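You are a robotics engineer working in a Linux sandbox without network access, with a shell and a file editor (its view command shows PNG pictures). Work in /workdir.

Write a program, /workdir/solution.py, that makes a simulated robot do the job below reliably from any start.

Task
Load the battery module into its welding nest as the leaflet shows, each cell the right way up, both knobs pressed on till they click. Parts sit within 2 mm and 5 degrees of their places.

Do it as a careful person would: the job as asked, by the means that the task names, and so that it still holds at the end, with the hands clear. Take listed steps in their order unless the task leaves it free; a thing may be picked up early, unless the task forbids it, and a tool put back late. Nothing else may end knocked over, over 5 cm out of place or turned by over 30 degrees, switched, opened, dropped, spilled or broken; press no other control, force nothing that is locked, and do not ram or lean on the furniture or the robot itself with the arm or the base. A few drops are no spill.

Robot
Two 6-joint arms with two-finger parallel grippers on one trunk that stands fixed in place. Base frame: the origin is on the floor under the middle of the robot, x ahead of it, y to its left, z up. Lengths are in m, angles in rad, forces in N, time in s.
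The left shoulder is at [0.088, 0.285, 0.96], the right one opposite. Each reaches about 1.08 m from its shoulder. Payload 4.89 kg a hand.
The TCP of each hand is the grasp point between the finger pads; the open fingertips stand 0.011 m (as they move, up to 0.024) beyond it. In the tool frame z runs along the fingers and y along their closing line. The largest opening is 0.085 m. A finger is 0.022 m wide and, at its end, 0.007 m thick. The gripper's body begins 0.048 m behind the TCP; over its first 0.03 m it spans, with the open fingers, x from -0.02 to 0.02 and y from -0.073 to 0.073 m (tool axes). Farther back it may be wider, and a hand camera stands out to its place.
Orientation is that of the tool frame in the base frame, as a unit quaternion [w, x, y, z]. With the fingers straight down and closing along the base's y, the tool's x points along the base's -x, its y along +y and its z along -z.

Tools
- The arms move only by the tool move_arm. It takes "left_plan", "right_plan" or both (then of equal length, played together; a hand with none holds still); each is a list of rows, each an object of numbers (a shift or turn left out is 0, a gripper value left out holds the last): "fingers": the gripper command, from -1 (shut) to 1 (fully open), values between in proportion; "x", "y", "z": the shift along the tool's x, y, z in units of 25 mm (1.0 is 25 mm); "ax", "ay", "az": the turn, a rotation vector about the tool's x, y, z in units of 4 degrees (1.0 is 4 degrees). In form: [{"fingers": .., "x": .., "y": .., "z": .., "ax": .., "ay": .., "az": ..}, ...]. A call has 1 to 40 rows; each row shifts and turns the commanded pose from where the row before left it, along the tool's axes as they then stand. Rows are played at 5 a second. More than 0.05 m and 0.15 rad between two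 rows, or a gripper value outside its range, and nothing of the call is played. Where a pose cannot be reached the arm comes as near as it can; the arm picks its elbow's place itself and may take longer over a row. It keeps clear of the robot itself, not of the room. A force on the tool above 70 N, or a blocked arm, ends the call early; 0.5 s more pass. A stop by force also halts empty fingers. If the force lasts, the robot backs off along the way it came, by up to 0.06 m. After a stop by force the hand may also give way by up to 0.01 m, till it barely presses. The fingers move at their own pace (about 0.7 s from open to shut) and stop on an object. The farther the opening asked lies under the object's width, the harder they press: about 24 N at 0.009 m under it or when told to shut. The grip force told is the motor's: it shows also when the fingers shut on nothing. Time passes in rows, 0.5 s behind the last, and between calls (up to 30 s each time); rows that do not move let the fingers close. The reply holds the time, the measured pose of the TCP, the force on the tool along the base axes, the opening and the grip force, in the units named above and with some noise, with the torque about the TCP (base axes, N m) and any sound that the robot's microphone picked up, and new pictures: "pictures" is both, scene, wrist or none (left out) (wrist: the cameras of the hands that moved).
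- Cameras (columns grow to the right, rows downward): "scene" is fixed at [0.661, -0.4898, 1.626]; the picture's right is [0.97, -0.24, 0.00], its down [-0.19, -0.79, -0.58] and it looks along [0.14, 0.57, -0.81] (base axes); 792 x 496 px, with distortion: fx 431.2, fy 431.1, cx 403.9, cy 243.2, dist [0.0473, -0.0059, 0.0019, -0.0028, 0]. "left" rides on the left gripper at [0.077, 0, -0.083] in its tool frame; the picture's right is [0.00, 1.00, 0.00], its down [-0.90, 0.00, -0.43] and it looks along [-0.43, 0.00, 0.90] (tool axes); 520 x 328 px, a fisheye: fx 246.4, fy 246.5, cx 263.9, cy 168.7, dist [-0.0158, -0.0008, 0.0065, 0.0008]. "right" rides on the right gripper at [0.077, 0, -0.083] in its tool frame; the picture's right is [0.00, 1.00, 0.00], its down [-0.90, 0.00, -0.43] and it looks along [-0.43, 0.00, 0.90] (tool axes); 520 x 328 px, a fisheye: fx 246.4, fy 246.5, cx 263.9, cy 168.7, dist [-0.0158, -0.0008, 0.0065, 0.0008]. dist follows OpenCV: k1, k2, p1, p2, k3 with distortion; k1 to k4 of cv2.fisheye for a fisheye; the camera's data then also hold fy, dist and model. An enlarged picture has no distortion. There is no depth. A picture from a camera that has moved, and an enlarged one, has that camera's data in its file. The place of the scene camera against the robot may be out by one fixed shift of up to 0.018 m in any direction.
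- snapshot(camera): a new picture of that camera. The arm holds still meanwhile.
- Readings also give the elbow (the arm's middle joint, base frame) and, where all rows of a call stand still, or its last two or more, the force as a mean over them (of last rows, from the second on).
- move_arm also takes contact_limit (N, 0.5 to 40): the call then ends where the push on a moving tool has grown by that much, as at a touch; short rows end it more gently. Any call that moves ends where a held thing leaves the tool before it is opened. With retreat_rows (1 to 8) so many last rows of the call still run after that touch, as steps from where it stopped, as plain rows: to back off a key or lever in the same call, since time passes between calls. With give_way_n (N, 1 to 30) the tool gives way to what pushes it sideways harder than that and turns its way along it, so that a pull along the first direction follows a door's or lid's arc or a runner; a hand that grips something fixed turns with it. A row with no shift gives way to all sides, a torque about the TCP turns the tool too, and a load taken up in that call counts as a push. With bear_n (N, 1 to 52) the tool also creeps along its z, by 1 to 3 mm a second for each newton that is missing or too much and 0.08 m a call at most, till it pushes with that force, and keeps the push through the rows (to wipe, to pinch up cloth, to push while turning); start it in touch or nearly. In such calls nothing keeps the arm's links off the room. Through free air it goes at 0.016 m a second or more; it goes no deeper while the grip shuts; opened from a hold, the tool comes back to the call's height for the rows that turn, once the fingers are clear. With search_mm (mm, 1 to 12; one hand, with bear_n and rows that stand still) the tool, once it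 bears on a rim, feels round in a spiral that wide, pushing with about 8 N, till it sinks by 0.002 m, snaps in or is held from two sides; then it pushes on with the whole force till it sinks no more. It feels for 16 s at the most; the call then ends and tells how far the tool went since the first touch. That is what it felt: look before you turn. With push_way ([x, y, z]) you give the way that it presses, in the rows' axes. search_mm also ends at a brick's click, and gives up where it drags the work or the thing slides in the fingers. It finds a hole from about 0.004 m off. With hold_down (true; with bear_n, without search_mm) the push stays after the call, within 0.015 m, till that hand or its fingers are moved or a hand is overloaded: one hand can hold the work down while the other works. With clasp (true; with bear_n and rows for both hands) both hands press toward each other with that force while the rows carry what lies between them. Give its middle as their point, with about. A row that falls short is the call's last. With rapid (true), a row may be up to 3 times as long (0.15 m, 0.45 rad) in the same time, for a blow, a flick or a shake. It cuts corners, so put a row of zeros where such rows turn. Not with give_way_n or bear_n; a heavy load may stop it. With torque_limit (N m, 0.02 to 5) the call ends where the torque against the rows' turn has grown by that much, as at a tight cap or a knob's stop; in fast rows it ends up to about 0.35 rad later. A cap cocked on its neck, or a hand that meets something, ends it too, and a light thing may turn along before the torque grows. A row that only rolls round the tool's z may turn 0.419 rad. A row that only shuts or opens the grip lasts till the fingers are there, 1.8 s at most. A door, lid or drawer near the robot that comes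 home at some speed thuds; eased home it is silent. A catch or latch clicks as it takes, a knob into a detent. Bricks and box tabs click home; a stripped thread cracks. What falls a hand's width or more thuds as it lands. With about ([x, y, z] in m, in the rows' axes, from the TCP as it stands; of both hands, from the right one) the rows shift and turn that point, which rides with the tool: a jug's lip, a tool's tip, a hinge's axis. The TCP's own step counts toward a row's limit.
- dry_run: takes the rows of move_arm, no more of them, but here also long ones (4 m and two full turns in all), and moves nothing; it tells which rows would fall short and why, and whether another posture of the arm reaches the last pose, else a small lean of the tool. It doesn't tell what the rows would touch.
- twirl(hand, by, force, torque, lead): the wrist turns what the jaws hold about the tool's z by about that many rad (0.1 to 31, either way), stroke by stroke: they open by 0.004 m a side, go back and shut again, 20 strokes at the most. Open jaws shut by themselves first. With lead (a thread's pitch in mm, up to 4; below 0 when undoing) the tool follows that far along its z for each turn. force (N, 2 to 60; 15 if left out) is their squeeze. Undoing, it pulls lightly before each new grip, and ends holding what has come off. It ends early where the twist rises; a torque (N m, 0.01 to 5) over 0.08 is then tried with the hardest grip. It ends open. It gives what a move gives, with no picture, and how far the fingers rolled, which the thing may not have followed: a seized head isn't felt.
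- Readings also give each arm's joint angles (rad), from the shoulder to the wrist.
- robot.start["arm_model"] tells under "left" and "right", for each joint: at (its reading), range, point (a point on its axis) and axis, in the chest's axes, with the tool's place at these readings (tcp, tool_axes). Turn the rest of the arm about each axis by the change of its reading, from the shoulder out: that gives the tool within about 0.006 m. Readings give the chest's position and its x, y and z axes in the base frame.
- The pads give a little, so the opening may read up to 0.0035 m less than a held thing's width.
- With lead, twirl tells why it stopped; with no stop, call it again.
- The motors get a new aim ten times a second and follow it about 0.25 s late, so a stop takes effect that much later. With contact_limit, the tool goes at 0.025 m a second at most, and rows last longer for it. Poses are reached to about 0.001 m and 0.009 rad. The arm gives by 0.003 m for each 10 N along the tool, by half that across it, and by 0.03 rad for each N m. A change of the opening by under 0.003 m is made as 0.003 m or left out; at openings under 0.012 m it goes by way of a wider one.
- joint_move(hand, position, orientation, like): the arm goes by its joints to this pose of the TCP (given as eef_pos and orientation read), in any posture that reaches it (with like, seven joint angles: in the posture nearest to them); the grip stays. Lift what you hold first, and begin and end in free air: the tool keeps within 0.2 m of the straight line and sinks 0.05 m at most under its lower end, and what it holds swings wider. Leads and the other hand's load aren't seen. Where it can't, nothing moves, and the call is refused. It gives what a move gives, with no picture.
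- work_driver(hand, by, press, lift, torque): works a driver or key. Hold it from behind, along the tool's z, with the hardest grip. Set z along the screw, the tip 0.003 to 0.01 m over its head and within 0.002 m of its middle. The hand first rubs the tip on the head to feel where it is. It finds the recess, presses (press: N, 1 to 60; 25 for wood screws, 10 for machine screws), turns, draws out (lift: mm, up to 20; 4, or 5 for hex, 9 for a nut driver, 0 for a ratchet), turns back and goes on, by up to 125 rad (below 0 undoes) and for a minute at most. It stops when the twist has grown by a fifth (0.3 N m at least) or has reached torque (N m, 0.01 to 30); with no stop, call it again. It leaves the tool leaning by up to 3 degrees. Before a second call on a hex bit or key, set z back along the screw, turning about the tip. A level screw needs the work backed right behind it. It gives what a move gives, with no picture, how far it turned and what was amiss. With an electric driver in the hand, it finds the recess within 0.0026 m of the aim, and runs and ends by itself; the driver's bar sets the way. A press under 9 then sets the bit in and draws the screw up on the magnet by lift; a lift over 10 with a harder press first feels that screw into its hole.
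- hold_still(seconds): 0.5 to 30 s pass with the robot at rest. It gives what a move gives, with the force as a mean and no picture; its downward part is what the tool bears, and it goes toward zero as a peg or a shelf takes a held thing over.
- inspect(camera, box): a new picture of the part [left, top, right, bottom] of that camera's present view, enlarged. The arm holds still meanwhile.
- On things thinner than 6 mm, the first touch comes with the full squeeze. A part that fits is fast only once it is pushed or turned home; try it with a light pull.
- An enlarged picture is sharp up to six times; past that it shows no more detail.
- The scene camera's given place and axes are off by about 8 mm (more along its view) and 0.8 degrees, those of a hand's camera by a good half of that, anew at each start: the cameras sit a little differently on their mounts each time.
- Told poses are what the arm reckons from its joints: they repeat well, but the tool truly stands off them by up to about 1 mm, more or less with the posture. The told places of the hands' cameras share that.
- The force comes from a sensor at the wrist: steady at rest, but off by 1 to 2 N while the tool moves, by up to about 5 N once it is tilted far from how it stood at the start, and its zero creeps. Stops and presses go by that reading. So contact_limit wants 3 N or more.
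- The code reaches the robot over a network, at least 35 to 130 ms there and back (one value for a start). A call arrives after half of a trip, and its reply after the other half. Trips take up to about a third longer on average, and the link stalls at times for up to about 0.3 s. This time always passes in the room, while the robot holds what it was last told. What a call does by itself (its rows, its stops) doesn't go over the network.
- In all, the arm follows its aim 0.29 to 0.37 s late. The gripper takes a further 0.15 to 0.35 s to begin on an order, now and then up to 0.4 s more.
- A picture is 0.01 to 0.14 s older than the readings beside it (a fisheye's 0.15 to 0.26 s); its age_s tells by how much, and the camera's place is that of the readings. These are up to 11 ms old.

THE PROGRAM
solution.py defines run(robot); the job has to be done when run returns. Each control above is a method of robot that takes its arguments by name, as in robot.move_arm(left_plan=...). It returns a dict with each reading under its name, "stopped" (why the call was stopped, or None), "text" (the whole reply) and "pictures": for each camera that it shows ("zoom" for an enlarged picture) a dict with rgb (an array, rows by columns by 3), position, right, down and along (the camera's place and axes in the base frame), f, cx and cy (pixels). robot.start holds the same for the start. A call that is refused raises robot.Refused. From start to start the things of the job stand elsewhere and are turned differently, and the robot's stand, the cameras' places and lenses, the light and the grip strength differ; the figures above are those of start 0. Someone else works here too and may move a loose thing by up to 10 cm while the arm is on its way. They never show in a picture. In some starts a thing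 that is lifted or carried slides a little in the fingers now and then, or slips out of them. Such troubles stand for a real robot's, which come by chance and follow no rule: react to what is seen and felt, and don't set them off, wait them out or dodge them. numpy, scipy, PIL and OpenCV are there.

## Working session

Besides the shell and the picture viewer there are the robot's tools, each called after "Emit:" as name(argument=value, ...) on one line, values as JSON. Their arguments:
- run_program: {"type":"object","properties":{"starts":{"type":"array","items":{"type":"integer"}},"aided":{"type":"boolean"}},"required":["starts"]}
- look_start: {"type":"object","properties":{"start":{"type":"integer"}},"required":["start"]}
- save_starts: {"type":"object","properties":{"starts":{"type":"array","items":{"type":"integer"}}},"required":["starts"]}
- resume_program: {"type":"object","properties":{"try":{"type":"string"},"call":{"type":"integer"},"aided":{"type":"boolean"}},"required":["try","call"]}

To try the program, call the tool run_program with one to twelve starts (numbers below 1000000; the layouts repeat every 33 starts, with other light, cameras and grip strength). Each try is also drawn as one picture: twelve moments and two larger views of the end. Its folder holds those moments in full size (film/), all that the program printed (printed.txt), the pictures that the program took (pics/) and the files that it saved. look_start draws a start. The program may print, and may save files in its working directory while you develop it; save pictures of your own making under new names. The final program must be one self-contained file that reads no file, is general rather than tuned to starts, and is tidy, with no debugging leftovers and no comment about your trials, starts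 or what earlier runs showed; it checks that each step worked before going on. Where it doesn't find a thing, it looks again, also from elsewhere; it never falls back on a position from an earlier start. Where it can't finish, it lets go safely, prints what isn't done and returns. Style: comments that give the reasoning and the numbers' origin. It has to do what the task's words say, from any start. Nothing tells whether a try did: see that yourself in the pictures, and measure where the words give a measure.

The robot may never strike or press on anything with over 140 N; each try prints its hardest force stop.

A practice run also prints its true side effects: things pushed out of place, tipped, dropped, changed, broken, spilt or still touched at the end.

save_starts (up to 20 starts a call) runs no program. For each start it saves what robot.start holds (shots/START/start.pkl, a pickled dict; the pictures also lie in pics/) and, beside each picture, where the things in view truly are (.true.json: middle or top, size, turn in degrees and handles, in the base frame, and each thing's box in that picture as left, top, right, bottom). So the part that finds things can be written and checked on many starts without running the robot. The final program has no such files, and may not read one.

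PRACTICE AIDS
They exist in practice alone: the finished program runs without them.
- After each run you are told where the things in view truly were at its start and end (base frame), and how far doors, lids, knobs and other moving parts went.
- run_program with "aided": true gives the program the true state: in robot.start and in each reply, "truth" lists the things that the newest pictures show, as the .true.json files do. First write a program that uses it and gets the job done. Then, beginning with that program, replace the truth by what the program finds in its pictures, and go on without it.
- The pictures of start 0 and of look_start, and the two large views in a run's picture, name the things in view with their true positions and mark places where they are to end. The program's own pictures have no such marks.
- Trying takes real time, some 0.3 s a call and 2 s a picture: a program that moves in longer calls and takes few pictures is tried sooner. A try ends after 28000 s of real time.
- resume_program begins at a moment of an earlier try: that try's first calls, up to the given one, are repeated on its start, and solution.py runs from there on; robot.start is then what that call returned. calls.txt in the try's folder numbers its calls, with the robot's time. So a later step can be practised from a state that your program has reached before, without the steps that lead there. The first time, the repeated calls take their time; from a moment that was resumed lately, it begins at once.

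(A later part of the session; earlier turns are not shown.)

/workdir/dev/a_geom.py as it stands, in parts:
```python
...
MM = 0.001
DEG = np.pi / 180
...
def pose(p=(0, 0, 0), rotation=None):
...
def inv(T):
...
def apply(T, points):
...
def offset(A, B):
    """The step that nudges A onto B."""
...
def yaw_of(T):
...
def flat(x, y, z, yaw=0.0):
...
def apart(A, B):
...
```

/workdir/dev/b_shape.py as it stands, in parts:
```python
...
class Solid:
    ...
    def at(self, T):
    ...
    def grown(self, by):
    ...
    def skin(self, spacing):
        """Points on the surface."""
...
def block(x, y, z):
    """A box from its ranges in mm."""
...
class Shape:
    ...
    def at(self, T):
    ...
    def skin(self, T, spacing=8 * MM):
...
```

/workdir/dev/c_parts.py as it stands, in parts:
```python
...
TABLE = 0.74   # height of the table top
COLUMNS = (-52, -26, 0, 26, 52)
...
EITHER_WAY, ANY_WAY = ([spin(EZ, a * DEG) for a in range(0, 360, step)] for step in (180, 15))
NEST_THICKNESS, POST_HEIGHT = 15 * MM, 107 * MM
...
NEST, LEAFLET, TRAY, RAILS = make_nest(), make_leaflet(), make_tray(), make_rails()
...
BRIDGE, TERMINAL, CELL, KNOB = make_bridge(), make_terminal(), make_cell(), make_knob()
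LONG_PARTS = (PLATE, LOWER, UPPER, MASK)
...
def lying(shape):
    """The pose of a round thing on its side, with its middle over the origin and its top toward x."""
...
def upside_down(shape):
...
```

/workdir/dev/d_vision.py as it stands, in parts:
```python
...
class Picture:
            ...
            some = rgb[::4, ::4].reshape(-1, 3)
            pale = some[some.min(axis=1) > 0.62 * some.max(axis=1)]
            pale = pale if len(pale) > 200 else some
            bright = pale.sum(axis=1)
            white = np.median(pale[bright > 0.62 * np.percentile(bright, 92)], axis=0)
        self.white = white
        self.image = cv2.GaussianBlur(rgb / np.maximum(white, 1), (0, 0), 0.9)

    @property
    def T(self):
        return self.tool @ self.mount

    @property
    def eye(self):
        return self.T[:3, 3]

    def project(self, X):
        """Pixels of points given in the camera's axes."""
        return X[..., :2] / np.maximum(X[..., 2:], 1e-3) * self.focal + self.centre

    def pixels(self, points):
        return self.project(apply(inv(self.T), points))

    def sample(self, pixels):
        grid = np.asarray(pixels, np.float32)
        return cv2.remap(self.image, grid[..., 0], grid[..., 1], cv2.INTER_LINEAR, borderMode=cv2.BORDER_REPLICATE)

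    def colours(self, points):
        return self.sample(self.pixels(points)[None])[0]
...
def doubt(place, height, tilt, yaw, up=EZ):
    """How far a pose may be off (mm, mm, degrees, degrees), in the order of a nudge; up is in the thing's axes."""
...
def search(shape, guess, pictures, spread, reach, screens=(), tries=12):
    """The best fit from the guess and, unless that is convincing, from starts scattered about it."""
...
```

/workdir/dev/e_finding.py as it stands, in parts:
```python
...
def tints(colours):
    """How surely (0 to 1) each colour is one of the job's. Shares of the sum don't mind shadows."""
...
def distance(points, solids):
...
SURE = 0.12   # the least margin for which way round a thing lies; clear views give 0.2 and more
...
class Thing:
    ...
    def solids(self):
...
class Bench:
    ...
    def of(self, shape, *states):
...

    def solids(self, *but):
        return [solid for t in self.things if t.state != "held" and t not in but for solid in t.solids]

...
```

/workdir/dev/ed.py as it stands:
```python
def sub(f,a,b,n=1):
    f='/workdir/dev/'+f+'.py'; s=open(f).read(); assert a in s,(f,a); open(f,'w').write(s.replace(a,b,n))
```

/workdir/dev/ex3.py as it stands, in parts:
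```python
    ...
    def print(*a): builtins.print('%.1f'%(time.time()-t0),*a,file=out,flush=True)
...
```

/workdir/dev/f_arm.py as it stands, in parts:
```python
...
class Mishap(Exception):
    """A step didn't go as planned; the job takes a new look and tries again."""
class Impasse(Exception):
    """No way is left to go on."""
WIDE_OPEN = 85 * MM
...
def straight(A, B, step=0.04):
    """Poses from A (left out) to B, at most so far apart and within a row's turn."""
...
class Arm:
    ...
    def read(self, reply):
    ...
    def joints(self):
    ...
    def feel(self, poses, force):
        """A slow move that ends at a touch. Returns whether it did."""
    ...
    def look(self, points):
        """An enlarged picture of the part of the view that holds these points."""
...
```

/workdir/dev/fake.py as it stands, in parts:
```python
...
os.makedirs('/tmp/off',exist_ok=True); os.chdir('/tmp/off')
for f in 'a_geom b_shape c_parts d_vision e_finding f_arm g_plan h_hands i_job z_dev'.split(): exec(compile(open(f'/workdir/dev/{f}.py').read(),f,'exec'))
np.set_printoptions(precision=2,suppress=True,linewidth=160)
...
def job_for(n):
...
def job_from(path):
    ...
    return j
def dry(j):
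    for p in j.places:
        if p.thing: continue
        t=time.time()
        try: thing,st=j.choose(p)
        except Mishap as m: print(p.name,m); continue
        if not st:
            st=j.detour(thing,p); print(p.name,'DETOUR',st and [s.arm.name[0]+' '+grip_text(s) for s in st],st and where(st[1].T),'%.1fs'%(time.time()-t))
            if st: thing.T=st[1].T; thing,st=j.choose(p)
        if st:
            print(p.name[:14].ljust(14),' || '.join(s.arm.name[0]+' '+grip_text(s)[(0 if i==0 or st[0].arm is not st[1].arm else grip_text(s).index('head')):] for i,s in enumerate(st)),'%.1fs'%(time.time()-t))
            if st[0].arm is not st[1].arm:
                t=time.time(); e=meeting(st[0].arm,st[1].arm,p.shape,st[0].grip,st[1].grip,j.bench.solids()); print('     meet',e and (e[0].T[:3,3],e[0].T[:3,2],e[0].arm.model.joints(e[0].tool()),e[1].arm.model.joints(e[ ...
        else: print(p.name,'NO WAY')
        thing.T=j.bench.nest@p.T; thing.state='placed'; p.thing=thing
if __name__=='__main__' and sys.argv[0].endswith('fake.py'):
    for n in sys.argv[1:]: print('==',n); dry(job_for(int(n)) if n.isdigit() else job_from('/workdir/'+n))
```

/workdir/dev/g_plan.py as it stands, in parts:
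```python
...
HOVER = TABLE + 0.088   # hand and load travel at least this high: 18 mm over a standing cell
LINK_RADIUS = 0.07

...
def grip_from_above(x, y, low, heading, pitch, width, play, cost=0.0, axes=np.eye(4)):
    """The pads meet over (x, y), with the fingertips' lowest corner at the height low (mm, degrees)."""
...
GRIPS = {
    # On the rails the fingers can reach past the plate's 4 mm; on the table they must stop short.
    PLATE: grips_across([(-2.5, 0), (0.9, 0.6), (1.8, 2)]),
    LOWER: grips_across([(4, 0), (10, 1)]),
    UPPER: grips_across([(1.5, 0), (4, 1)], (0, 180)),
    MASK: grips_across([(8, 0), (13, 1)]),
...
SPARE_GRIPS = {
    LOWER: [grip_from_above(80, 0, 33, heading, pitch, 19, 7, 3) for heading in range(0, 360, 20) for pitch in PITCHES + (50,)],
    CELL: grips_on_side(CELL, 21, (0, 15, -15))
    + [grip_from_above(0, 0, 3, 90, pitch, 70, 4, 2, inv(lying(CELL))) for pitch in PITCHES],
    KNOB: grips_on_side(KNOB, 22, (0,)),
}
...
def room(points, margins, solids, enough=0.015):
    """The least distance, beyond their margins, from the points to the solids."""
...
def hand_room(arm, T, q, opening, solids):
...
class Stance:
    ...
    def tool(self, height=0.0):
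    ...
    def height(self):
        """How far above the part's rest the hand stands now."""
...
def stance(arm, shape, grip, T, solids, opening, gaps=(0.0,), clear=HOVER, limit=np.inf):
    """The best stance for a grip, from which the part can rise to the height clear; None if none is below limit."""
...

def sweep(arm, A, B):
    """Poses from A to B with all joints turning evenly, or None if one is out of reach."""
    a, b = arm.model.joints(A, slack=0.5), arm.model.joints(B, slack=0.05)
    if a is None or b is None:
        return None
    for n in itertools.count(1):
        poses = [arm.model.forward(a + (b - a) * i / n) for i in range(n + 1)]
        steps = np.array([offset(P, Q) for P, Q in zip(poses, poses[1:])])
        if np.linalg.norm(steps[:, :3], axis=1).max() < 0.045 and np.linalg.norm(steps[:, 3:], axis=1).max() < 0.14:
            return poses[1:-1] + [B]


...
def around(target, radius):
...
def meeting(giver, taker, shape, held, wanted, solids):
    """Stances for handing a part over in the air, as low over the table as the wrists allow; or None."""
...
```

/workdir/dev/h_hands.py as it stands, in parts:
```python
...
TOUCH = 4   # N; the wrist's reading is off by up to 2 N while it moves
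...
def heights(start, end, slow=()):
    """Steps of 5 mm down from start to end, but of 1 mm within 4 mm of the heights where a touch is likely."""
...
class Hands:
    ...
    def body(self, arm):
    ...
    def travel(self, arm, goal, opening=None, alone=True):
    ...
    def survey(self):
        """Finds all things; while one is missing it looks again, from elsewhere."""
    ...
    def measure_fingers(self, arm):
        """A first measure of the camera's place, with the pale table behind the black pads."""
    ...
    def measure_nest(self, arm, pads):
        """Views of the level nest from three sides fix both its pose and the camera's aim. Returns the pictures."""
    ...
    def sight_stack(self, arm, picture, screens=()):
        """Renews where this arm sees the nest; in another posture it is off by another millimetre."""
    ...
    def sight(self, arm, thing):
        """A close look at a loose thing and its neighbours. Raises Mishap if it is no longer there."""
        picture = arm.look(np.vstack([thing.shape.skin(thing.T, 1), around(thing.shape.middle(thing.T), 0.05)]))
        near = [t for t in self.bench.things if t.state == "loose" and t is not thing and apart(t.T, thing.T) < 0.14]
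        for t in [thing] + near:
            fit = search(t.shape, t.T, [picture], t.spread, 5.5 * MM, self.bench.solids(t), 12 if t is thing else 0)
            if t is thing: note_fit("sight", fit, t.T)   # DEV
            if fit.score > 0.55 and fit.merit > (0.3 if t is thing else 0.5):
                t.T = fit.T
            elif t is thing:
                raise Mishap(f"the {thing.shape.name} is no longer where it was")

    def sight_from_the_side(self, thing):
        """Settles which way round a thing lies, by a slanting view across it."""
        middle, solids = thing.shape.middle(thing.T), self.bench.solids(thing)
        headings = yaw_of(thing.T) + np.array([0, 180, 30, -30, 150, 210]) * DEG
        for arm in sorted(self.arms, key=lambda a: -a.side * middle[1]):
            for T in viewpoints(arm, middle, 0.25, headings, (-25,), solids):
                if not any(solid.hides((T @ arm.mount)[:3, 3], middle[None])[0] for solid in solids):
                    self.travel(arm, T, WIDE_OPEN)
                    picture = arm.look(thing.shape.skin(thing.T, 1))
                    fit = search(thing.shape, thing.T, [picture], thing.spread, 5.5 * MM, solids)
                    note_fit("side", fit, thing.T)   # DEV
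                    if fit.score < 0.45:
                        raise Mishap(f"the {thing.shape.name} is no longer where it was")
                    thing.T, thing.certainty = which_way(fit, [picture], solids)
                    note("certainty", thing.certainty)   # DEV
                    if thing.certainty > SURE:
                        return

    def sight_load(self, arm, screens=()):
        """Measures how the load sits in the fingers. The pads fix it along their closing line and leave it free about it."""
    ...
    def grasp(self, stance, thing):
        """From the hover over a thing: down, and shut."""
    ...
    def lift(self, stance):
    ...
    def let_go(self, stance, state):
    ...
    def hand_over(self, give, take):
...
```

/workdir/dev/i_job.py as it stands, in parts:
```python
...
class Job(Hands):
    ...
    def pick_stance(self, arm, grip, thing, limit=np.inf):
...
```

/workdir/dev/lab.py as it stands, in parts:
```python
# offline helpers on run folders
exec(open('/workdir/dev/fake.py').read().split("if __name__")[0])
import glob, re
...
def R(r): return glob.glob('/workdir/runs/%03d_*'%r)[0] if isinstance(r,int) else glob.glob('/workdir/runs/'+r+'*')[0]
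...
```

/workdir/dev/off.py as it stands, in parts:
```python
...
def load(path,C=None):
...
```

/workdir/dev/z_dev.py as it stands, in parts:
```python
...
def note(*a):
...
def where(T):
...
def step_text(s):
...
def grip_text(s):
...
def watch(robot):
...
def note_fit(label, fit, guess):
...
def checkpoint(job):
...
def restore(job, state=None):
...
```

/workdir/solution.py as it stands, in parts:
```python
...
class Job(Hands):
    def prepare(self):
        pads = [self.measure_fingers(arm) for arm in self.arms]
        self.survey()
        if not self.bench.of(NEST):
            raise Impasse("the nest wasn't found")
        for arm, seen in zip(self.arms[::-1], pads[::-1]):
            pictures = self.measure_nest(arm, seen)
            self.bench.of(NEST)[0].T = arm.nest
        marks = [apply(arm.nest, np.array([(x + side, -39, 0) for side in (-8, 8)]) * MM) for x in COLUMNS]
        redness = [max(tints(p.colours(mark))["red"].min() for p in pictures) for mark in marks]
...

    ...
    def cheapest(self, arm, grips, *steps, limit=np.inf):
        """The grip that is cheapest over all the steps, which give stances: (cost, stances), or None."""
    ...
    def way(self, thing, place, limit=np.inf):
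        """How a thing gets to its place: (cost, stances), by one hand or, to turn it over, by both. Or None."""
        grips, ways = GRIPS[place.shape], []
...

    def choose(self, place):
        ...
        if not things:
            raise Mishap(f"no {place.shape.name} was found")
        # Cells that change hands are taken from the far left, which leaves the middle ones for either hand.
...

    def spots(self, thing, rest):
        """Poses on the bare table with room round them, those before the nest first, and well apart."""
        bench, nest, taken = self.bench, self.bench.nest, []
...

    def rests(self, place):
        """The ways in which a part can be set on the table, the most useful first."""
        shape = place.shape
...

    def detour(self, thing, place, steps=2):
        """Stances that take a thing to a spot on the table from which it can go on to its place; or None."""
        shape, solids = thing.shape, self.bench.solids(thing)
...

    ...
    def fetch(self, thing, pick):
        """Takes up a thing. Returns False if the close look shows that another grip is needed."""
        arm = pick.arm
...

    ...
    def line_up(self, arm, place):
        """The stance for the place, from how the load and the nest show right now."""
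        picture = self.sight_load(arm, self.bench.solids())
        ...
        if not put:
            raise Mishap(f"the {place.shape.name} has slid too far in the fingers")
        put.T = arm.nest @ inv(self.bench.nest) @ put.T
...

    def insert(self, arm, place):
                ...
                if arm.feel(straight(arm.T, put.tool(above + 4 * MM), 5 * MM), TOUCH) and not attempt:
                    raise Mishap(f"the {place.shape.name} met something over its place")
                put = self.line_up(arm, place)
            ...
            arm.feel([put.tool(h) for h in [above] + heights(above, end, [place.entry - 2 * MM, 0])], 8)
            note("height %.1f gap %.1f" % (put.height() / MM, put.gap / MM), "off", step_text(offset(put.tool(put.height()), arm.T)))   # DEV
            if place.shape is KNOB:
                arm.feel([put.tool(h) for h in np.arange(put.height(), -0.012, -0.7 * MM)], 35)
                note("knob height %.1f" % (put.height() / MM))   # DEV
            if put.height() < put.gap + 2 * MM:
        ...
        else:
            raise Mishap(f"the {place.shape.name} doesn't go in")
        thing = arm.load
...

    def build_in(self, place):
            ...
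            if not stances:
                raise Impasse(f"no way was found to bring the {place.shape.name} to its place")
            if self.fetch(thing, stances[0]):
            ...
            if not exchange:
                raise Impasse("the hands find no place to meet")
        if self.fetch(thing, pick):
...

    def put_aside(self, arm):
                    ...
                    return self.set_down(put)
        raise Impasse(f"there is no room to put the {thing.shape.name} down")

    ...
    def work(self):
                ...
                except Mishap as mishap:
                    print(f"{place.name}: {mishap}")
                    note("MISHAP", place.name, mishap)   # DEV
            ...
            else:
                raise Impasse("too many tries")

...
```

View /workdir/runs/013_start29/film.png

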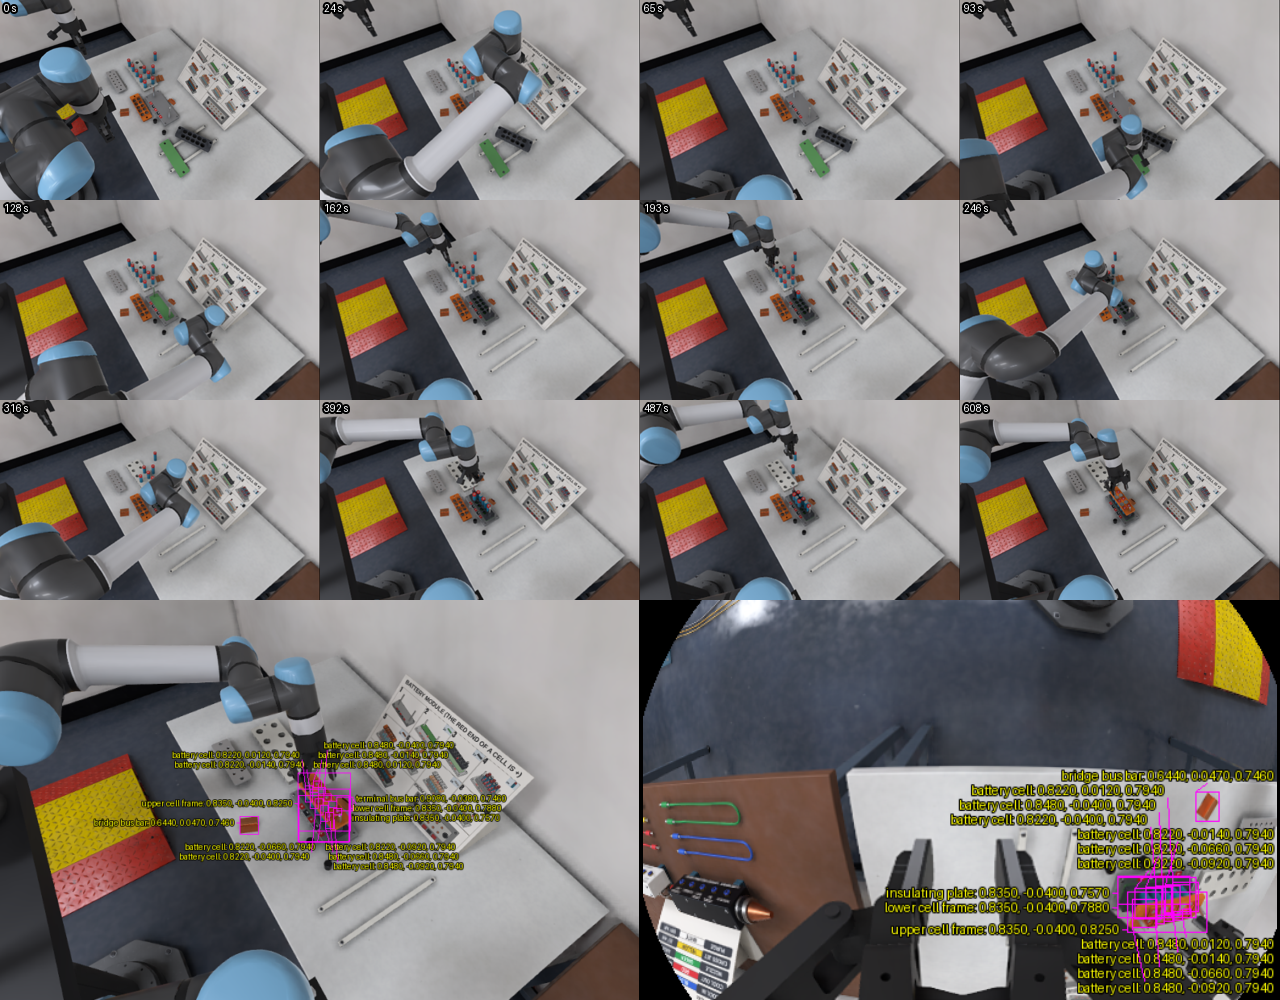

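```bash
cd /workdir && export OPENBLAS_NUM_THREADS=1 && cat > dev/u5.py <<'E'
exec(open('/workdir/dev/lab.py').read())
j=job_from(R(13)+'/meta/0261.state')
t=j.bench.of(TERMINAL)[0]
for arm in j.arms:
    print(arm.name)
    for pitch in (0,10,20,30,40,50):
        row=''
        for h in range(-180,180,15):
            g=grip_from_above(10.5,0,4,h-yaw_of(t.T)/DEG,pitch,1.2,14)
            T=t.T@g.G; q=arm.model.joints(T)
            row+='.' if q is None else 'x' if hand_room(arm,T,q,g.opening,j.bench.solids(t))<0 else 'O' if j.pick_stance(arm,g,t) else 'o'
        print(pitch,row)
E
python3 dev/u5.py; ls shots | tr '\n' ' '; ls shots/29 shots/29/pics; python3 -c "
import json,glob
d=json.load(open(glob.glob('/workdir/shots/29/pics/*scene*true.json')[0])); print(str(d)[:900])"
```

```text
right
0 ........................
10 ...........oo.xxx.......
20 ..........xxx.xxxx......
30 .........xxxx.xxxxx.....
40 .........xxxx.xxxxx.....
50 .........xxxx.xxxxx.....
left
0 ........................
10 ........................
20 ........xx..x...........
30 .......xxx..xx..........
40 ......xxxx..xxx.........
50 ......xxxx..xxx.........
0 1 10 11 12 13 14 15 16 17 18 19 2 20 21 22 23 24 25 26 27 28 29 3 30 31 32 4 5 6 7 8 9 shots/29:
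pics
start.pkl

shots/29/pics:
000_left.json
000_left.png
000_left.true.json
000_right.json
000_right.png
000_right.true.json
000_scene.json
000_scene.png
000_scene.true.json
{'time_s': 0.0, 'things': [{'name': 'insulating plate', 'centre': [0.735, -0.31, 0.752], 'size': [0.184, 0.056, 0.004], 'yaw': -90.0, 'tilt': 0, 'foot_top_z': [0.75, 0.754], 'box': [395, 344, 470, 441]}, {'name': 'lower cell frame', 'centre': [0.869, -0.29, 0.779], 'size': [0.184, 0.056, 0.058], 'yaw': 120.0, 'tilt': 0, 'foot_top_z': [0.75, 0.808], 'box': [433, 312, 528, 378]}, {'name': 'upper cell frame', 'centre': [0.736, 0.027, 0.748], 'size': [0.184, 0.056, 0.016], 'yaw': 87.0, 'tilt': 0, 'foot_top_z': [0.74, 0.757], 'box': [321, 231, 377, 303]}, {'name': 'battery cell', 'centre': [0.828, 0.339, 0.775], 'size': [0.021, 0.021, 0.07], 'yaw': -90.0, 'tilt': 0, 'foot_top_z': [0.74, 0.81], 'box': [315, 145, 325, 166]}, {'name': 'battery cell', 'centre': [1.005, 0.306, 0.775], 'size': [0.021, 0.021, 0.07], 'yaw': 31.0, 'tilt': 0, 'foot_top_z': [0.74, 0.81], 'box': [381, 127, 389, 152]}, {'
```

```bash
cd /workdir && export OPENBLAS_NUM_THREADS=1 && cp dev/i_job.py /tmp/i_job_old.py && cat > dev/i_job.py <<'E'


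# ----------------------------------------------------------------------------------------------
# Choosing the way for each part.
# ----------------------------------------------------------------------------------------------

class Planner:
    def __init__(self, arms, bench, places):
        self.arms, self.bench, self.places = arms, bench, places

    def next_place(self, shape):
        return next(place for place in self.places if place.shape is shape and not place.thing)

    def obstacles(self, place, *but):
        """What will be in the way when a place has its turn: the earlier parts will be in the nest by then."""
        turn = self.places.index(place)
        later = {p.shape for p in self.places[turn:]}
        gone = [t for t in self.bench.loose if t.shape not in later]
        coming = [solid for p in self.places[:turn] if not p.thing for solid in p.shape.at(self.bench.nest @ p.T)]
        return self.bench.solids(*gone, *but) + coming

    def pick(self, arm, grip, thing, solids, limit=np.inf):
        clear = OVER_POSTS if self.bench.on_nest(thing) else HOVER
        return stance(arm, thing.shape, grip, thing.T, solids, grip.opening, clear=clear, limit=limit)

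    def put(self, arm, grip, place, solids, limit=np.inf):
        return stance(arm, place.shape, grip, self.bench.nest @ place.T, solids, grip.release, place.gaps, OVER_POSTS, limit)

    def way(self, thing, place, solids, limit=np.inf):
        """How a thing gets to its place: (cost, stances), by one hand or, to turn it over, by both. Or None."""
        grips, ways = GRIPS[place.shape], []
        pick = lambda arm, grip, limit: self.pick(arm, grip, thing, solids, limit)
        put = lambda arm, grip, limit: self.put(arm, grip, place, solids, limit)
        for arm, other in (self.arms, self.arms[::-1]):
            if thing.T[2, 2] * place.T[2, 2] > -0.5:
                ways.append(cheapest(arm, grips, pick, put, limit=limit))
            else:
                first = cheapest(arm, grips, pick, limit=limit)
                second = first and cheapest(other, grips, put, limit=limit - first[0])
                ways.append(second and (first[0] + second[0], first[1] + second[1]))
            limit = min(limit, ways[-1][0]) if ways[-1] else limit
        return min(filter(None, ways), key=lambda way: way[0], default=None)

    def direct(self, things, place):
        """The best of these things to take straight to the place, with the stances; or None."""
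        # Cells that change hands are taken from the far left, which leaves the middle ones for either hand.
        bias = lambda t: 6 * (max(t.T[1, 3] for t in things) - t.T[1, 3]) if place.T[2, 2] < 0 else 0
        best, limit = None, np.inf
        for thing in sorted(things, key=bias):
            way = self.way(thing, place, self.obstacles(place, thing), limit - bias(thing))
            if way:
                best, limit = (thing, *way[1], place), way[0] + bias(thing)
        return best

    def spots(self, thing, rest, shunned=()):
        """Poses on the bare table with room round them, those before the nest first, and well apart."""
        bench, nest, taken = self.bench, self.bench.nest, []
        solids = bench.solids(thing) + [block((-125, 125), (-70, 70), (-15, 100)).at(nest), *shunned]
        upright = abs(rest[2, 2]) > 0.5
        yaws = (0,) if upright and thing.shape.turns is ANY_WAY else range(0, 360 // (len(thing.shape.turns) if upright else 1), 45)
        grid = itertools.product(np.arange(bench.front + 0.05, 0.98, 0.02), nest[1, 3] + np.arange(-0.48, 0.49, 0.02))
        for x, y in sorted(grid, key=lambda s: np.hypot(s[0] - 0.74, 0.5 * (s[1] - nest[1, 3]))):
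            if any(np.hypot(x - a, y - b) < 0.07 for a, b in taken) or distance(np.array([[x, y, TABLE]]), solids)[0] < 0.03:
                continue
            for yaw in yaws:
                T = flat(x, y, TABLE, yaw_of(nest) + yaw * DEG) @ rest
                points = thing.shape.skin(T, 0.02)
                if points[:, 0].min() > bench.front + 0.02 and room(points, np.full(len(points), 0.02), solids) > 0:
                    taken.append((x, y))
                    yield T

    def rests(self, place):
        """The ways in which a part can be set on the table, the most useful first."""
        shape = place.shape
        if shape is CELL:
            return [np.eye(4), upside_down(CELL)][::int(place.T[2, 2])] + [lying(CELL)]
        return [np.eye(4)] + [lying(KNOB)] * (shape is KNOB)

    def detour(self, thing, place, shunned=(), origin=None):
        """Stances that take a thing to a spot on the table from which it can go on to its place; or None."""
        shape, but = thing.shape, origin or thing
        solids = self.bench.solids(but)
        picks = (self.pick(arm, grip, thing, solids) for arm in self.arms for grip in GRIPS[shape] + SPARE_GRIPS.get(shape, []))
        picks = sorted(filter(None, picks), key=lambda pick: pick.cost + pick.grip.cost)
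        for rest in self.rests(place):
            handy = [pick for pick in picks if min((rest @ turned @ pick.grip.G)[2, 2] for turned in shape.turns) < -0.45]
            for T in itertools.islice(self.spots(but, rest, shunned), 30 * bool(handy)):
                puts = ((pick, stance(pick.arm, shape, pick.grip, T, solids, pick.grip.release, limit=2.5)) for pick in handy[:25])
                stances = next((pair for pair in puts if pair[1]), None)
                moved = Thing(shape, T, "loose")
                if stances and (self.way(moved, place, self.obstacles(place, but), 5)
                                or abs(rest[2, 2]) < 0.5 and not origin and self.detour(moved, place, origin=thing)):
                    return (thing, *stances, None)
        return None

    def moves(self, place):
        """What may be done next, the best first: (thing, pick, put, the place if it goes there), or None."""
        bench = self.bench
        things = bench.of(place.shape, "loose")
        # First what has fallen onto the nest, and what the growing stack would put out of reach.
        for thing in sorted(filter(bench.on_nest, bench.loose), key=lambda t: -t.T[2, 3]):
            yield self.detour(thing, self.next_place(thing.shape))
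        for thing in bench.loose:
            last = [p for p in self.places if p.shape is thing.shape and not p.thing][-1]
            if last is not place and bench.by_nest(thing) and not self.way(thing, last, self.obstacles(last, thing)):
                yield self.detour(thing, last)
        yield self.direct(things, place)
        for thing in things:
            yield self.detour(thing, place)
        for thing in things:   # its neighbours have to make room
            shunned = [solid.grown(0.06) for solid in thing.solids]
            for other in sorted(bench.loose, key=lambda t: apart(t.T, thing.T))[1:]:
                if distance(other.shape.skin(other.T), shunned).min() < 0:
                    yield self.detour(other, self.next_place(other.shape), shunned)


# ----------------------------------------------------------------------------------------------
# The job.
# ----------------------------------------------------------------------------------------------

# Where a part stops on a rim, it is tried again this far aside (mm, in the nest's axes).
NUDGES = [(0, 0), (0, 0), (1, 0), (-1, 0), (0, 1), (0, -1), (1.5, 1.5), (-1.5, -1.5), (1.5, -1.5), (-1.5, 1.5)]


class Job(Hands):
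    places = ()

    @property
    def planner(self):
        return Planner(self.arms, self.bench, self.places)

    def prepare(self):
        pads = [self.measure_fingers(arm) for arm in self.arms]
        self.survey()
        if not self.bench.of(NEST):
            raise Impasse("the nest wasn't found")
        for arm, seen in zip(self.arms[::-1], pads[::-1]):
            pictures = self.measure_nest(arm, seen)
            self.bench.of(NEST)[0].T = arm.nest
        marks = [apply(arm.nest, np.array([(x + side, -39, 0) for side in (-8, 8)]) * MM) for x in COLUMNS]
        redness = [max(tints(p.colours(mark))["red"].min() for p in pictures) for mark in marks]
        note("marks", np.round(redness, 2))   # DEV
        self.places = places(np.array(redness) > 0.5)

    def fetch(self, thing, pick):
        """Takes up a thing. Returns False if the close look shows that another grip is needed."""
        arm = pick.arm
        note("fetch", thing.shape.name, where(thing.T), arm.name, grip_text(pick))   # DEV
        for _ in range(3):
            self.travel(arm, pick.tool(pick.rise), pick.grip.opening)
            self.sight(arm, thing)
            pick = self.planner.pick(arm, pick.grip, thing, self.bench.solids(thing))
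            if not pick:
                return False
            step = offset(arm.T, pick.tool(pick.rise))
            if np.linalg.norm(step[:3]) < 8 * MM and np.linalg.norm(step[3:]) < 8 * DEG:
                self.grasp(pick, thing)
                self.lift(pick)
                return True
        return False

    def set_down(self, put):
        arm = put.arm
        note("set down", where(put.T), arm.name, grip_text(put))   # DEV
        self.travel(arm, put.tool(put.rise))
        self.sight_load(arm)
        put.grip = arm.grip
        arm.feel([put.tool(h) for h in heights(put.rise, -0.01, [0])], TOUCH)
        thing = arm.load
        self.let_go(put, "loose")
        self.sight(arm, thing)

    def aim(self, arm, place):
        put = self.planner.put(arm, arm.grip, place, self.bench.solids())
        if not put:
            raise Mishap(f"the {place.shape.name} has slid too far in the fingers")
        put.T = arm.nest @ inv(self.bench.nest) @ put.T
        return put

    def line_up(self, arm, place):
        """The stance for the place, from how the load and the nest show right now."""
        picture = self.sight_load(arm, self.bench.solids())
        if place.shape not in LONG_PARTS:   # a long part hides the nest, which is therefore sighted beforehand
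            self.sight_stack(arm, picture, self.body(arm)[-len(place.shape.solids):])
        return self.aim(arm, place)

    def insert(self, arm, place):
        put = self.aim(arm, place)
        note("put", place.name, arm.name, grip_text(put))   # DEV
        self.travel(arm, put.tool(put.rise))
        put = self.line_up(arm, place)
        above = place.entry + 5 * MM
        for attempt, nudged in enumerate(NUDGES):
            if attempt or put.rise > above + 0.02:
                if arm.feel(straight(arm.T, put.tool(above + 4 * MM), 5 * MM), TOUCH) and not attempt:
                    raise Mishap(f"the {place.shape.name} met something over its place")
                put = self.line_up(arm, place)
            put.T = pose(arm.nest[:3, :2] @ nudged * MM) @ put.T
            arm.feel(straight(arm.T, put.tool(above), 3 * MM), TOUCH)
            end = put.gap if put.gap else -3 * MM
            arm.feel([put.tool(h) for h in [above] + heights(above, end, [place.entry - 2 * MM, 0])], 8)
            note("height %.1f gap %.1f" % (put.height() / MM, put.gap / MM), "off", step_text(offset(put.tool(put.height()), arm.T)))   # DEV
            if place.shape is KNOB:
                arm.feel([put.tool(h) for h in np.arange(put.height(), -0.012, -0.7 * MM)], 35)
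                note("knob height %.1f" % (put.height() / MM))   # DEV
            if put.height() < put.gap + 2 * MM:
                break
        else:
            raise Mishap(f"the {place.shape.name} doesn't go in")
        thing = arm.load
        self.let_go(put, "placed")
        thing.T, place.thing = self.bench.nest @ inv(arm.nest) @ put.T, thing
        picture = arm.look(np.vstack([thing.shape.skin(put.T, 1), around(put.T[:3, 3], 0.05)]))
        fit = search(thing.shape, put.T, [picture], doubt(1, 5, 1.5, 1.5), 4 * MM, self.bench.solids(thing))
        note_fit("seated", fit, put.T)   # DEV

    def step(self, place):
        """One move toward filling a place."""
        if not self.bench.of(place.shape, "loose"):
            raise Mishap(f"no {place.shape.name} was found")
        move = next(filter(None, self.planner.moves(place)), None)
        if not move:
            raise Impasse(f"no way was found to bring the {place.shape.name} to its place")
        thing, pick, put, place = move
        if thing.certainty < SURE:
            self.sight_from_the_side(thing)
            return
        if place and place.shape in LONG_PARTS:
            self.travel(put.arm, put.tool(put.rise), WIDE_OPEN)
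            self.sight_stack(put.arm, put.arm.look(NEST.skin(self.bench.nest, 1)))
        if pick.arm is not put.arm:
            exchange = meeting(pick.arm, put.arm, thing.shape, pick.grip, put.grip, self.bench.solids())
            if not exchange:
                raise Impasse("the hands find no place to meet")
        if self.fetch(thing, pick):
            if pick.arm is not put.arm:
                self.hand_over(*exchange)
            self.insert(put.arm, place) if place else self.set_down(put)

    def put_aside(self, arm):
        thing, grip, planner = arm.load, arm.grip, self.planner
        for rest in planner.rests(planner.next_place(thing.shape)):
            for T in itertools.islice(planner.spots(thing, rest), 30):
                put = stance(arm, thing.shape, grip, T, self.bench.solids(), grip.release, limit=3)
                if put:
                    return self.set_down(put)
        raise Impasse(f"there is no room to put the {thing.shape.name} down")

    def recover(self):
        for arm in self.arms:
            if arm.load:
                self.put_aside(arm)
        self.survey()

    def work(self):
        for place in self.places:
            for _ in range(9):
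                if place.thing:
                    break
                checkpoint(self)   # DEV
                try:
                    self.step(place)
                except Mishap as mishap:
                    print(f"{place.name}: {mishap}")
                    note("MISHAP", place.name, mishap)   # DEV
                    self.recover()
            else:
                raise Impasse("too many tries")


def run(robot):
    robot = watch(robot)   # DEV
    job = Job(robot)
    try:
        if not restore(job):   # DEV
            job.prepare()   # DEV
        job.work()
    except Impasse as impasse:
        print(impasse)
        note("IMPASSE", impasse)   # DEV
        return
    for arm in job.arms:
        job.travel(arm, arm.home, alone=False)
E
python3 - <<'E'
import sys; sys.path.insert(0,'/workdir/dev')
from ed import sub
sub('g_plan','''def sweep(arm, A, B):''','''def cheapest(arm, grips, *steps, limit=np.inf):
    """The grip that is cheapest over all the steps, which give stances: (cost, stances), or None."""
    best = None
    for grip in sorted(grips, key=lambda g: g.cost):
        cost, stances = grip.cost, []
        for step in steps:
            found = step(arm, grip, limit - cost) if cost < limit else None
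            if not found:
                break
            cost, stances = cost + found.cost, stances + [found]
        else:
            best, limit = (cost, stances), cost
    return best


def sweep(arm, A, B):''')
sub('g_plan','LINK_RADIUS = 0.07','OVER_POSTS = TABLE + NEST_THICKNESS + POST_HEIGHT + 0.016\nLINK_RADIUS = 0.07')
sub('e_finding','''    def solids(self, *but):''','''    @property
    def loose(self):
        return [t for t in self.things if t.state == "loose"]

    def on_nest(self, thing):
        """Whether a thing lies where the module is built."""
        return block((-100, 100), (-36, 36), (-2, 200)).at(self.nest).distance(thing.shape.skin(thing.T)).min() < 0

    def by_nest(self, thing):
        """Whether a thing is so near that the stack may be in the hand's way."""
        return NEST.solids[0].at(self.nest).distance(thing.shape.skin(thing.T)).min() < 0.14

    def solids(self, *but):''')
sub('h_hands','''near = [t for t in self.bench.things if t.state == "loose" and t is not thing''','''near = [t for t in self.bench.loose if t is not thing''')
sub('h_hands','''                    if thing.certainty > SURE:
                        return
''','''                    if thing.certainty > SURE:
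                        return
        thing.certainty = SURE   # the last view has to do
''')
s=open('/workdir/dev/fake.py').read()
a=s.index('def dry(j):'); b=s.index("if __name__")
s=s[:a]+'''def dry(j,verbose=True):
    out=[]
    for p in j.places:
        for k in range(9):
            if p.thing: break
            t=time.time()
            if not j.bench.of(p.shape,'loose'): out.append(p.name+' MISSING'); p.thing=True; break
            m=next(filter(None,j.planner.moves(p)),None)
            if not m:
                out.append(p.name+' NO WAY '+where(j.bench.of(p.shape,'loose')[0].T)); th=j.bench.of(p.shape,'loose')[0]; th.T=j.bench.nest@p.T; th.state='placed'; p.thing=th; break
            thing,a,b,pl=m; st=[a,b]
            line=' || '.join(s.arm.name[0]+' '+grip_text(s)[(0 if i==0 or a.arm is not b.arm else grip_text(s).index('head')):] for i,s in enumerate(st))+' %.1fs'%(time.time()-t)
            if not pl: out.append('DETOUR %s at %s: %s -> %s %s'%(thing.shape.name,p.name,where(thing.T),where(b.T),line)); thing.T=b.T; continue
            if verbose or a.cost+b.cost+a.grip.cost>5.5: out.append(p.name[:14].ljust(14)+' '+line)
            if a.arm is not b.arm:
                e=meeting(a.arm,b.arm,p.shape,a.grip,b.grip,j.bench.solids())
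                if not e: out.append('   NO MEETING '+p.name)
            thing.T=j.bench.nest@p.T; thing.state='placed'; p.thing=thing
        else: out.append(p.name+' LOOP')
    print('\\n'.join(out)); return out
'''+s[b:].replace("dry(job_for(int(n)) if n.isdigit() else job_from('/workdir/'+n))","t=time.time(); dry(job_for(int(n)) if n.isdigit() else job_from('/workdir/'+n),False); print('%.0fs'%(time.time()-t))")
open('/workdir/dev/fake.py','w').write(s)
E
python3 dev/fake.py runs/013_start29/meta/0041.state 2 6 10 15 20 2>&1 | cut -c1-290
```

```text
== runs/013_start29/meta/0041.state
DETOUR terminal bus bar at insulating plate: (909.4 -37.9 740.0) yaw 15.5 tilt 0.0 -> (716.0 -119.9 740.0) yaw -0.3 tilt 0.0 r G(1 -0 30) pitch -20 heading -165 open 36 gap 0.0 cost 1.14+0.21 || r heading 180 open 36 gap 0.0 cost 1.14+0.39 4.2s
62s
== 2
DETOUR bridge bus bar at insulating plate: (914.8 -107.0 740.0) yaw 76.0 tilt 0.0 -> (716.0 -39.8 740.0) yaw 90.2 tilt 0.0 r G(-0 3 29) pitch -10 heading 166 open 17 gap 0.0 cost 0.16+1.49 || r heading -180 open 17 gap 0.0 cost 0.16+1.40 4.1s
terminal bus b l G(10 -24 29) pitch 30 heading -73 open 12 gap 0.0 cost 3.11+0.92 || l heading 0 open 12 gap 0.0 cost 3.11+2.51 0.8s
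64s
== 6
terminal bus bar NO WAY (1018.6 26.8 740.1) yaw 70.7 tilt 0.0
48s
== 10
DETOUR lower cell frame at insulating plate: (986.8 -401.3 748.4) yaw -42.4 tilt 12.1 -> (636.0 -129.4 740.0) yaw -89.9 tilt 0.0 r G(-27 0 25) pitch 28 heading -36 open 68 gap 0.0 cost 1.77+1.84 || r heading -90 open 68 gap 0.0 cost 1.77+0.43 3.1s
terminal bus bar MISSING
middle bridge  r G(-10 0 27) pitch 40 heading 91 open 56 gap 0.0 cost 4.56+2.43 || r heading 90 open 56 gap 0.0 cost 4.56+1.40 0.4s
48s
== 15
DETOUR bridge bus bar at insulating plate: (914.5 -0.2 740.0) yaw 77.2 tilt 0.0 -> (716.0 39.0 740.0) yaw 89.9 tilt 0.0 l G(-0 -4 30) pitch -20 heading 167 open 17 gap 0.0 cost 1.64+1.55 || l heading 180 open 17 gap 0.0 cost 1.64+0.46 5.5s
terminal bus bar MISSING
148s
== 20

54s
```

```bash
cd /workdir && export OPENBLAS_NUM_THREADS=1 && python3 - <<'E'
import sys; sys.path.insert(0,'/workdir/dev')
from ed import sub
sub('i_job','''            if last is not place and bench.by_nest(thing) and not self.way(thing, last, self.obstacles(last, thing)):
                yield self.detour(thing, last)
''','''            if last is not place and not thing.safe:
                thing.safe = not bench.by_nest(thing) or bool(self.way(thing, last, self.obstacles(last, thing), AWKWARD))
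                yield None if thing.safe else self.detour(thing, last)
''')
sub('i_job','''self.obstacles(place, but), 5)''','''self.obstacles(place, but), AWKWARD)''')
sub('i_job','''class Planner:''','''AWKWARD = 7   # a way that costs more than this has the arm at its limits or hardly any room


class Planner:''')
sub('e_finding','''        self.certainty = np.inf''','''        self.safe = False   # known to be within reach when its turn comes
        self.certainty = np.inf''')
E
python3 dev/fake.py runs/013_start29/meta/0041.state 2 10 15 2>&1 | cut -c1-290; python3 dev/build.py
```

```text
== runs/013_start29/meta/0041.state
DETOUR terminal bus bar at insulating plate: (909.4 -37.9 740.0) yaw 15.5 tilt 0.0 -> (716.0 -119.9 740.0) yaw -0.3 tilt 0.0 r G(1 -0 30) pitch -20 heading -165 open 36 gap 0.0 cost 1.14+0.21 || r heading 180 open 36 gap 0.0 cost 1.14+0.39 4.2s
22s
== 2
DETOUR bridge bus bar at insulating plate: (914.8 -107.0 740.0) yaw 76.0 tilt 0.0 -> (716.0 -39.8 740.0) yaw 90.2 tilt 0.0 r G(-0 3 29) pitch -10 heading 166 open 17 gap 0.0 cost 0.16+1.49 || r heading -180 open 17 gap 0.0 cost 0.16+1.40 4.4s
terminal bus b l G(10 -24 29) pitch 30 heading -73 open 12 gap 0.0 cost 3.11+0.92 || l heading 0 open 12 gap 0.0 cost 3.11+2.51 0.3s
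23s
== 10
DETOUR lower cell frame at insulating plate: (986.8 -401.3 748.4) yaw -42.4 tilt 12.1 -> (636.0 -129.4 740.0) yaw -89.9 tilt 0.0 r G(-27 0 25) pitch 28 heading -36 open 68 gap 0.0 cost 1.77+1.84 || r heading -90 open 68 gap 0.0 cost 1.77+0.43 2.7s
DETOUR bridge bus bar at insulating plate: (942.1 -69.1 740.1) yaw 90.8 tilt 0.0 -> (716.0 -169.4 740.0) yaw 90.1 tilt 0.0 r G(-0 6 30) pitch -20 heading -179 open 17 gap 0.0 cost 0.64+0.83 || r heading -180 open 17 gap 0.0 cost 0.64+0.38 3.4s
terminal bus bar MISSING
24s
== 15
DETOUR bridge bus bar at insulating plate: (914.5 -0.2 740.0) yaw 77.2 tilt 0.0 -> (716.0 39.0 740.0) yaw 89.9 tilt 0.0 l G(-0 -4 30) pitch -20 heading 167 open 17 gap 0.0 cost 1.64+1.55 || l heading 180 open 17 gap 0.0 cost 1.64+0.46 5.6s
terminal bus bar MISSING
36s
2029 lines
```

Emit:
run_program(starts=[29])

```text
start 29: the program ran to its end; ended at 328 s after 134 calls; force stops 0; side effects: none; picture: runs/014_start29/film.png
truly, at the start (base frame, m): insulating plate middle [0.735, -0.31, 0.752], turned -90.0 degrees; lower cell frame middle [0.869, -0.29, 0.779], turned 120.0 degrees; upper cell frame middle [0.736, 0.027, 0.748], turned 87.0 degrees; battery cell middle [0.828, 0.339, 0.775], turned -90.0 degrees; battery cell middle [1.005, 0.306, 0.775], turned 31.0 degrees; battery cell middle [0.828, 0.287, 0.775], turned -90.0 degrees; battery cell middle [0.933, 0.212, 0.775], turned 30.0 degrees; battery cell middle [0.828, 0.235, 0.775], turned -90.0 degrees; battery cell middle [0.882, 0.235, 0.775], turned -90.0 degrees; battery cell middle [0.828, 0.183, 0.775], turned -90.0 degrees; battery cell middle [0.882, 0.183, 0.775], turned -90.0 degrees; battery cell middle [0.828, 0.131, 0.775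], turned -90.0 degrees; battery cell middle [0.882, 0.131, 0.775], turned -90.0 degrees; bridge bus bar middle [0.644, 0.047, 0.746], turned -115.0 degrees; bridge bus bar middle [0.943, 0.151, 0.746], turned -15.0 degrees; terminal bus bar middle [0.908, -0.038, 0.746], turned 15.0 degrees
truly, at the end (base frame, m): insulating plate middle [0.636, -0.099, 0.742], turned -90.0 degrees; lower cell frame middle [0.869, -0.29, 0.779], turned 120.0 degrees; upper cell frame middle [0.735, -0.42, 0.748], turned 0.0 degrees; battery cell middle [0.828, 0.339, 0.775], turned -90.0 degrees; battery cell middle [1.005, 0.306, 0.775], turned 31.0 degrees; battery cell middle [0.828, 0.287, 0.775], turned -90.0 degrees; battery cell middle [0.933, 0.212, 0.775], turned 30.0 degrees; battery cell middle [0.828, 0.235, 0.775], turned -90.0 degrees; battery cell middle [0.882, 0.235, 0.775], turned -90.0 degrees; battery cell middle [0.828, 0.183, 0.775], turned -90.0 degrees; battery cell middle [0.882, 0.183, 0.775], turned -90.0 degrees; battery cell middle [0.828, 0.131, 0.775], turned -90.0 degrees; battery cell middle [0.882, 0.131, 0.775], turned -90.0 degrees; bridge bus bar middle [0.656, 0.1, 0.746], turned -91.0 degrees; bridge bus bar middle [0.943, 0.151, 0.746], turned -15.0 degrees; terminal bus bar middle [0.755, 0.159, 0.746], turned -91.0 degrees
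insulating plate: the insulating plate has slid too far in the fingers
too many tries
```

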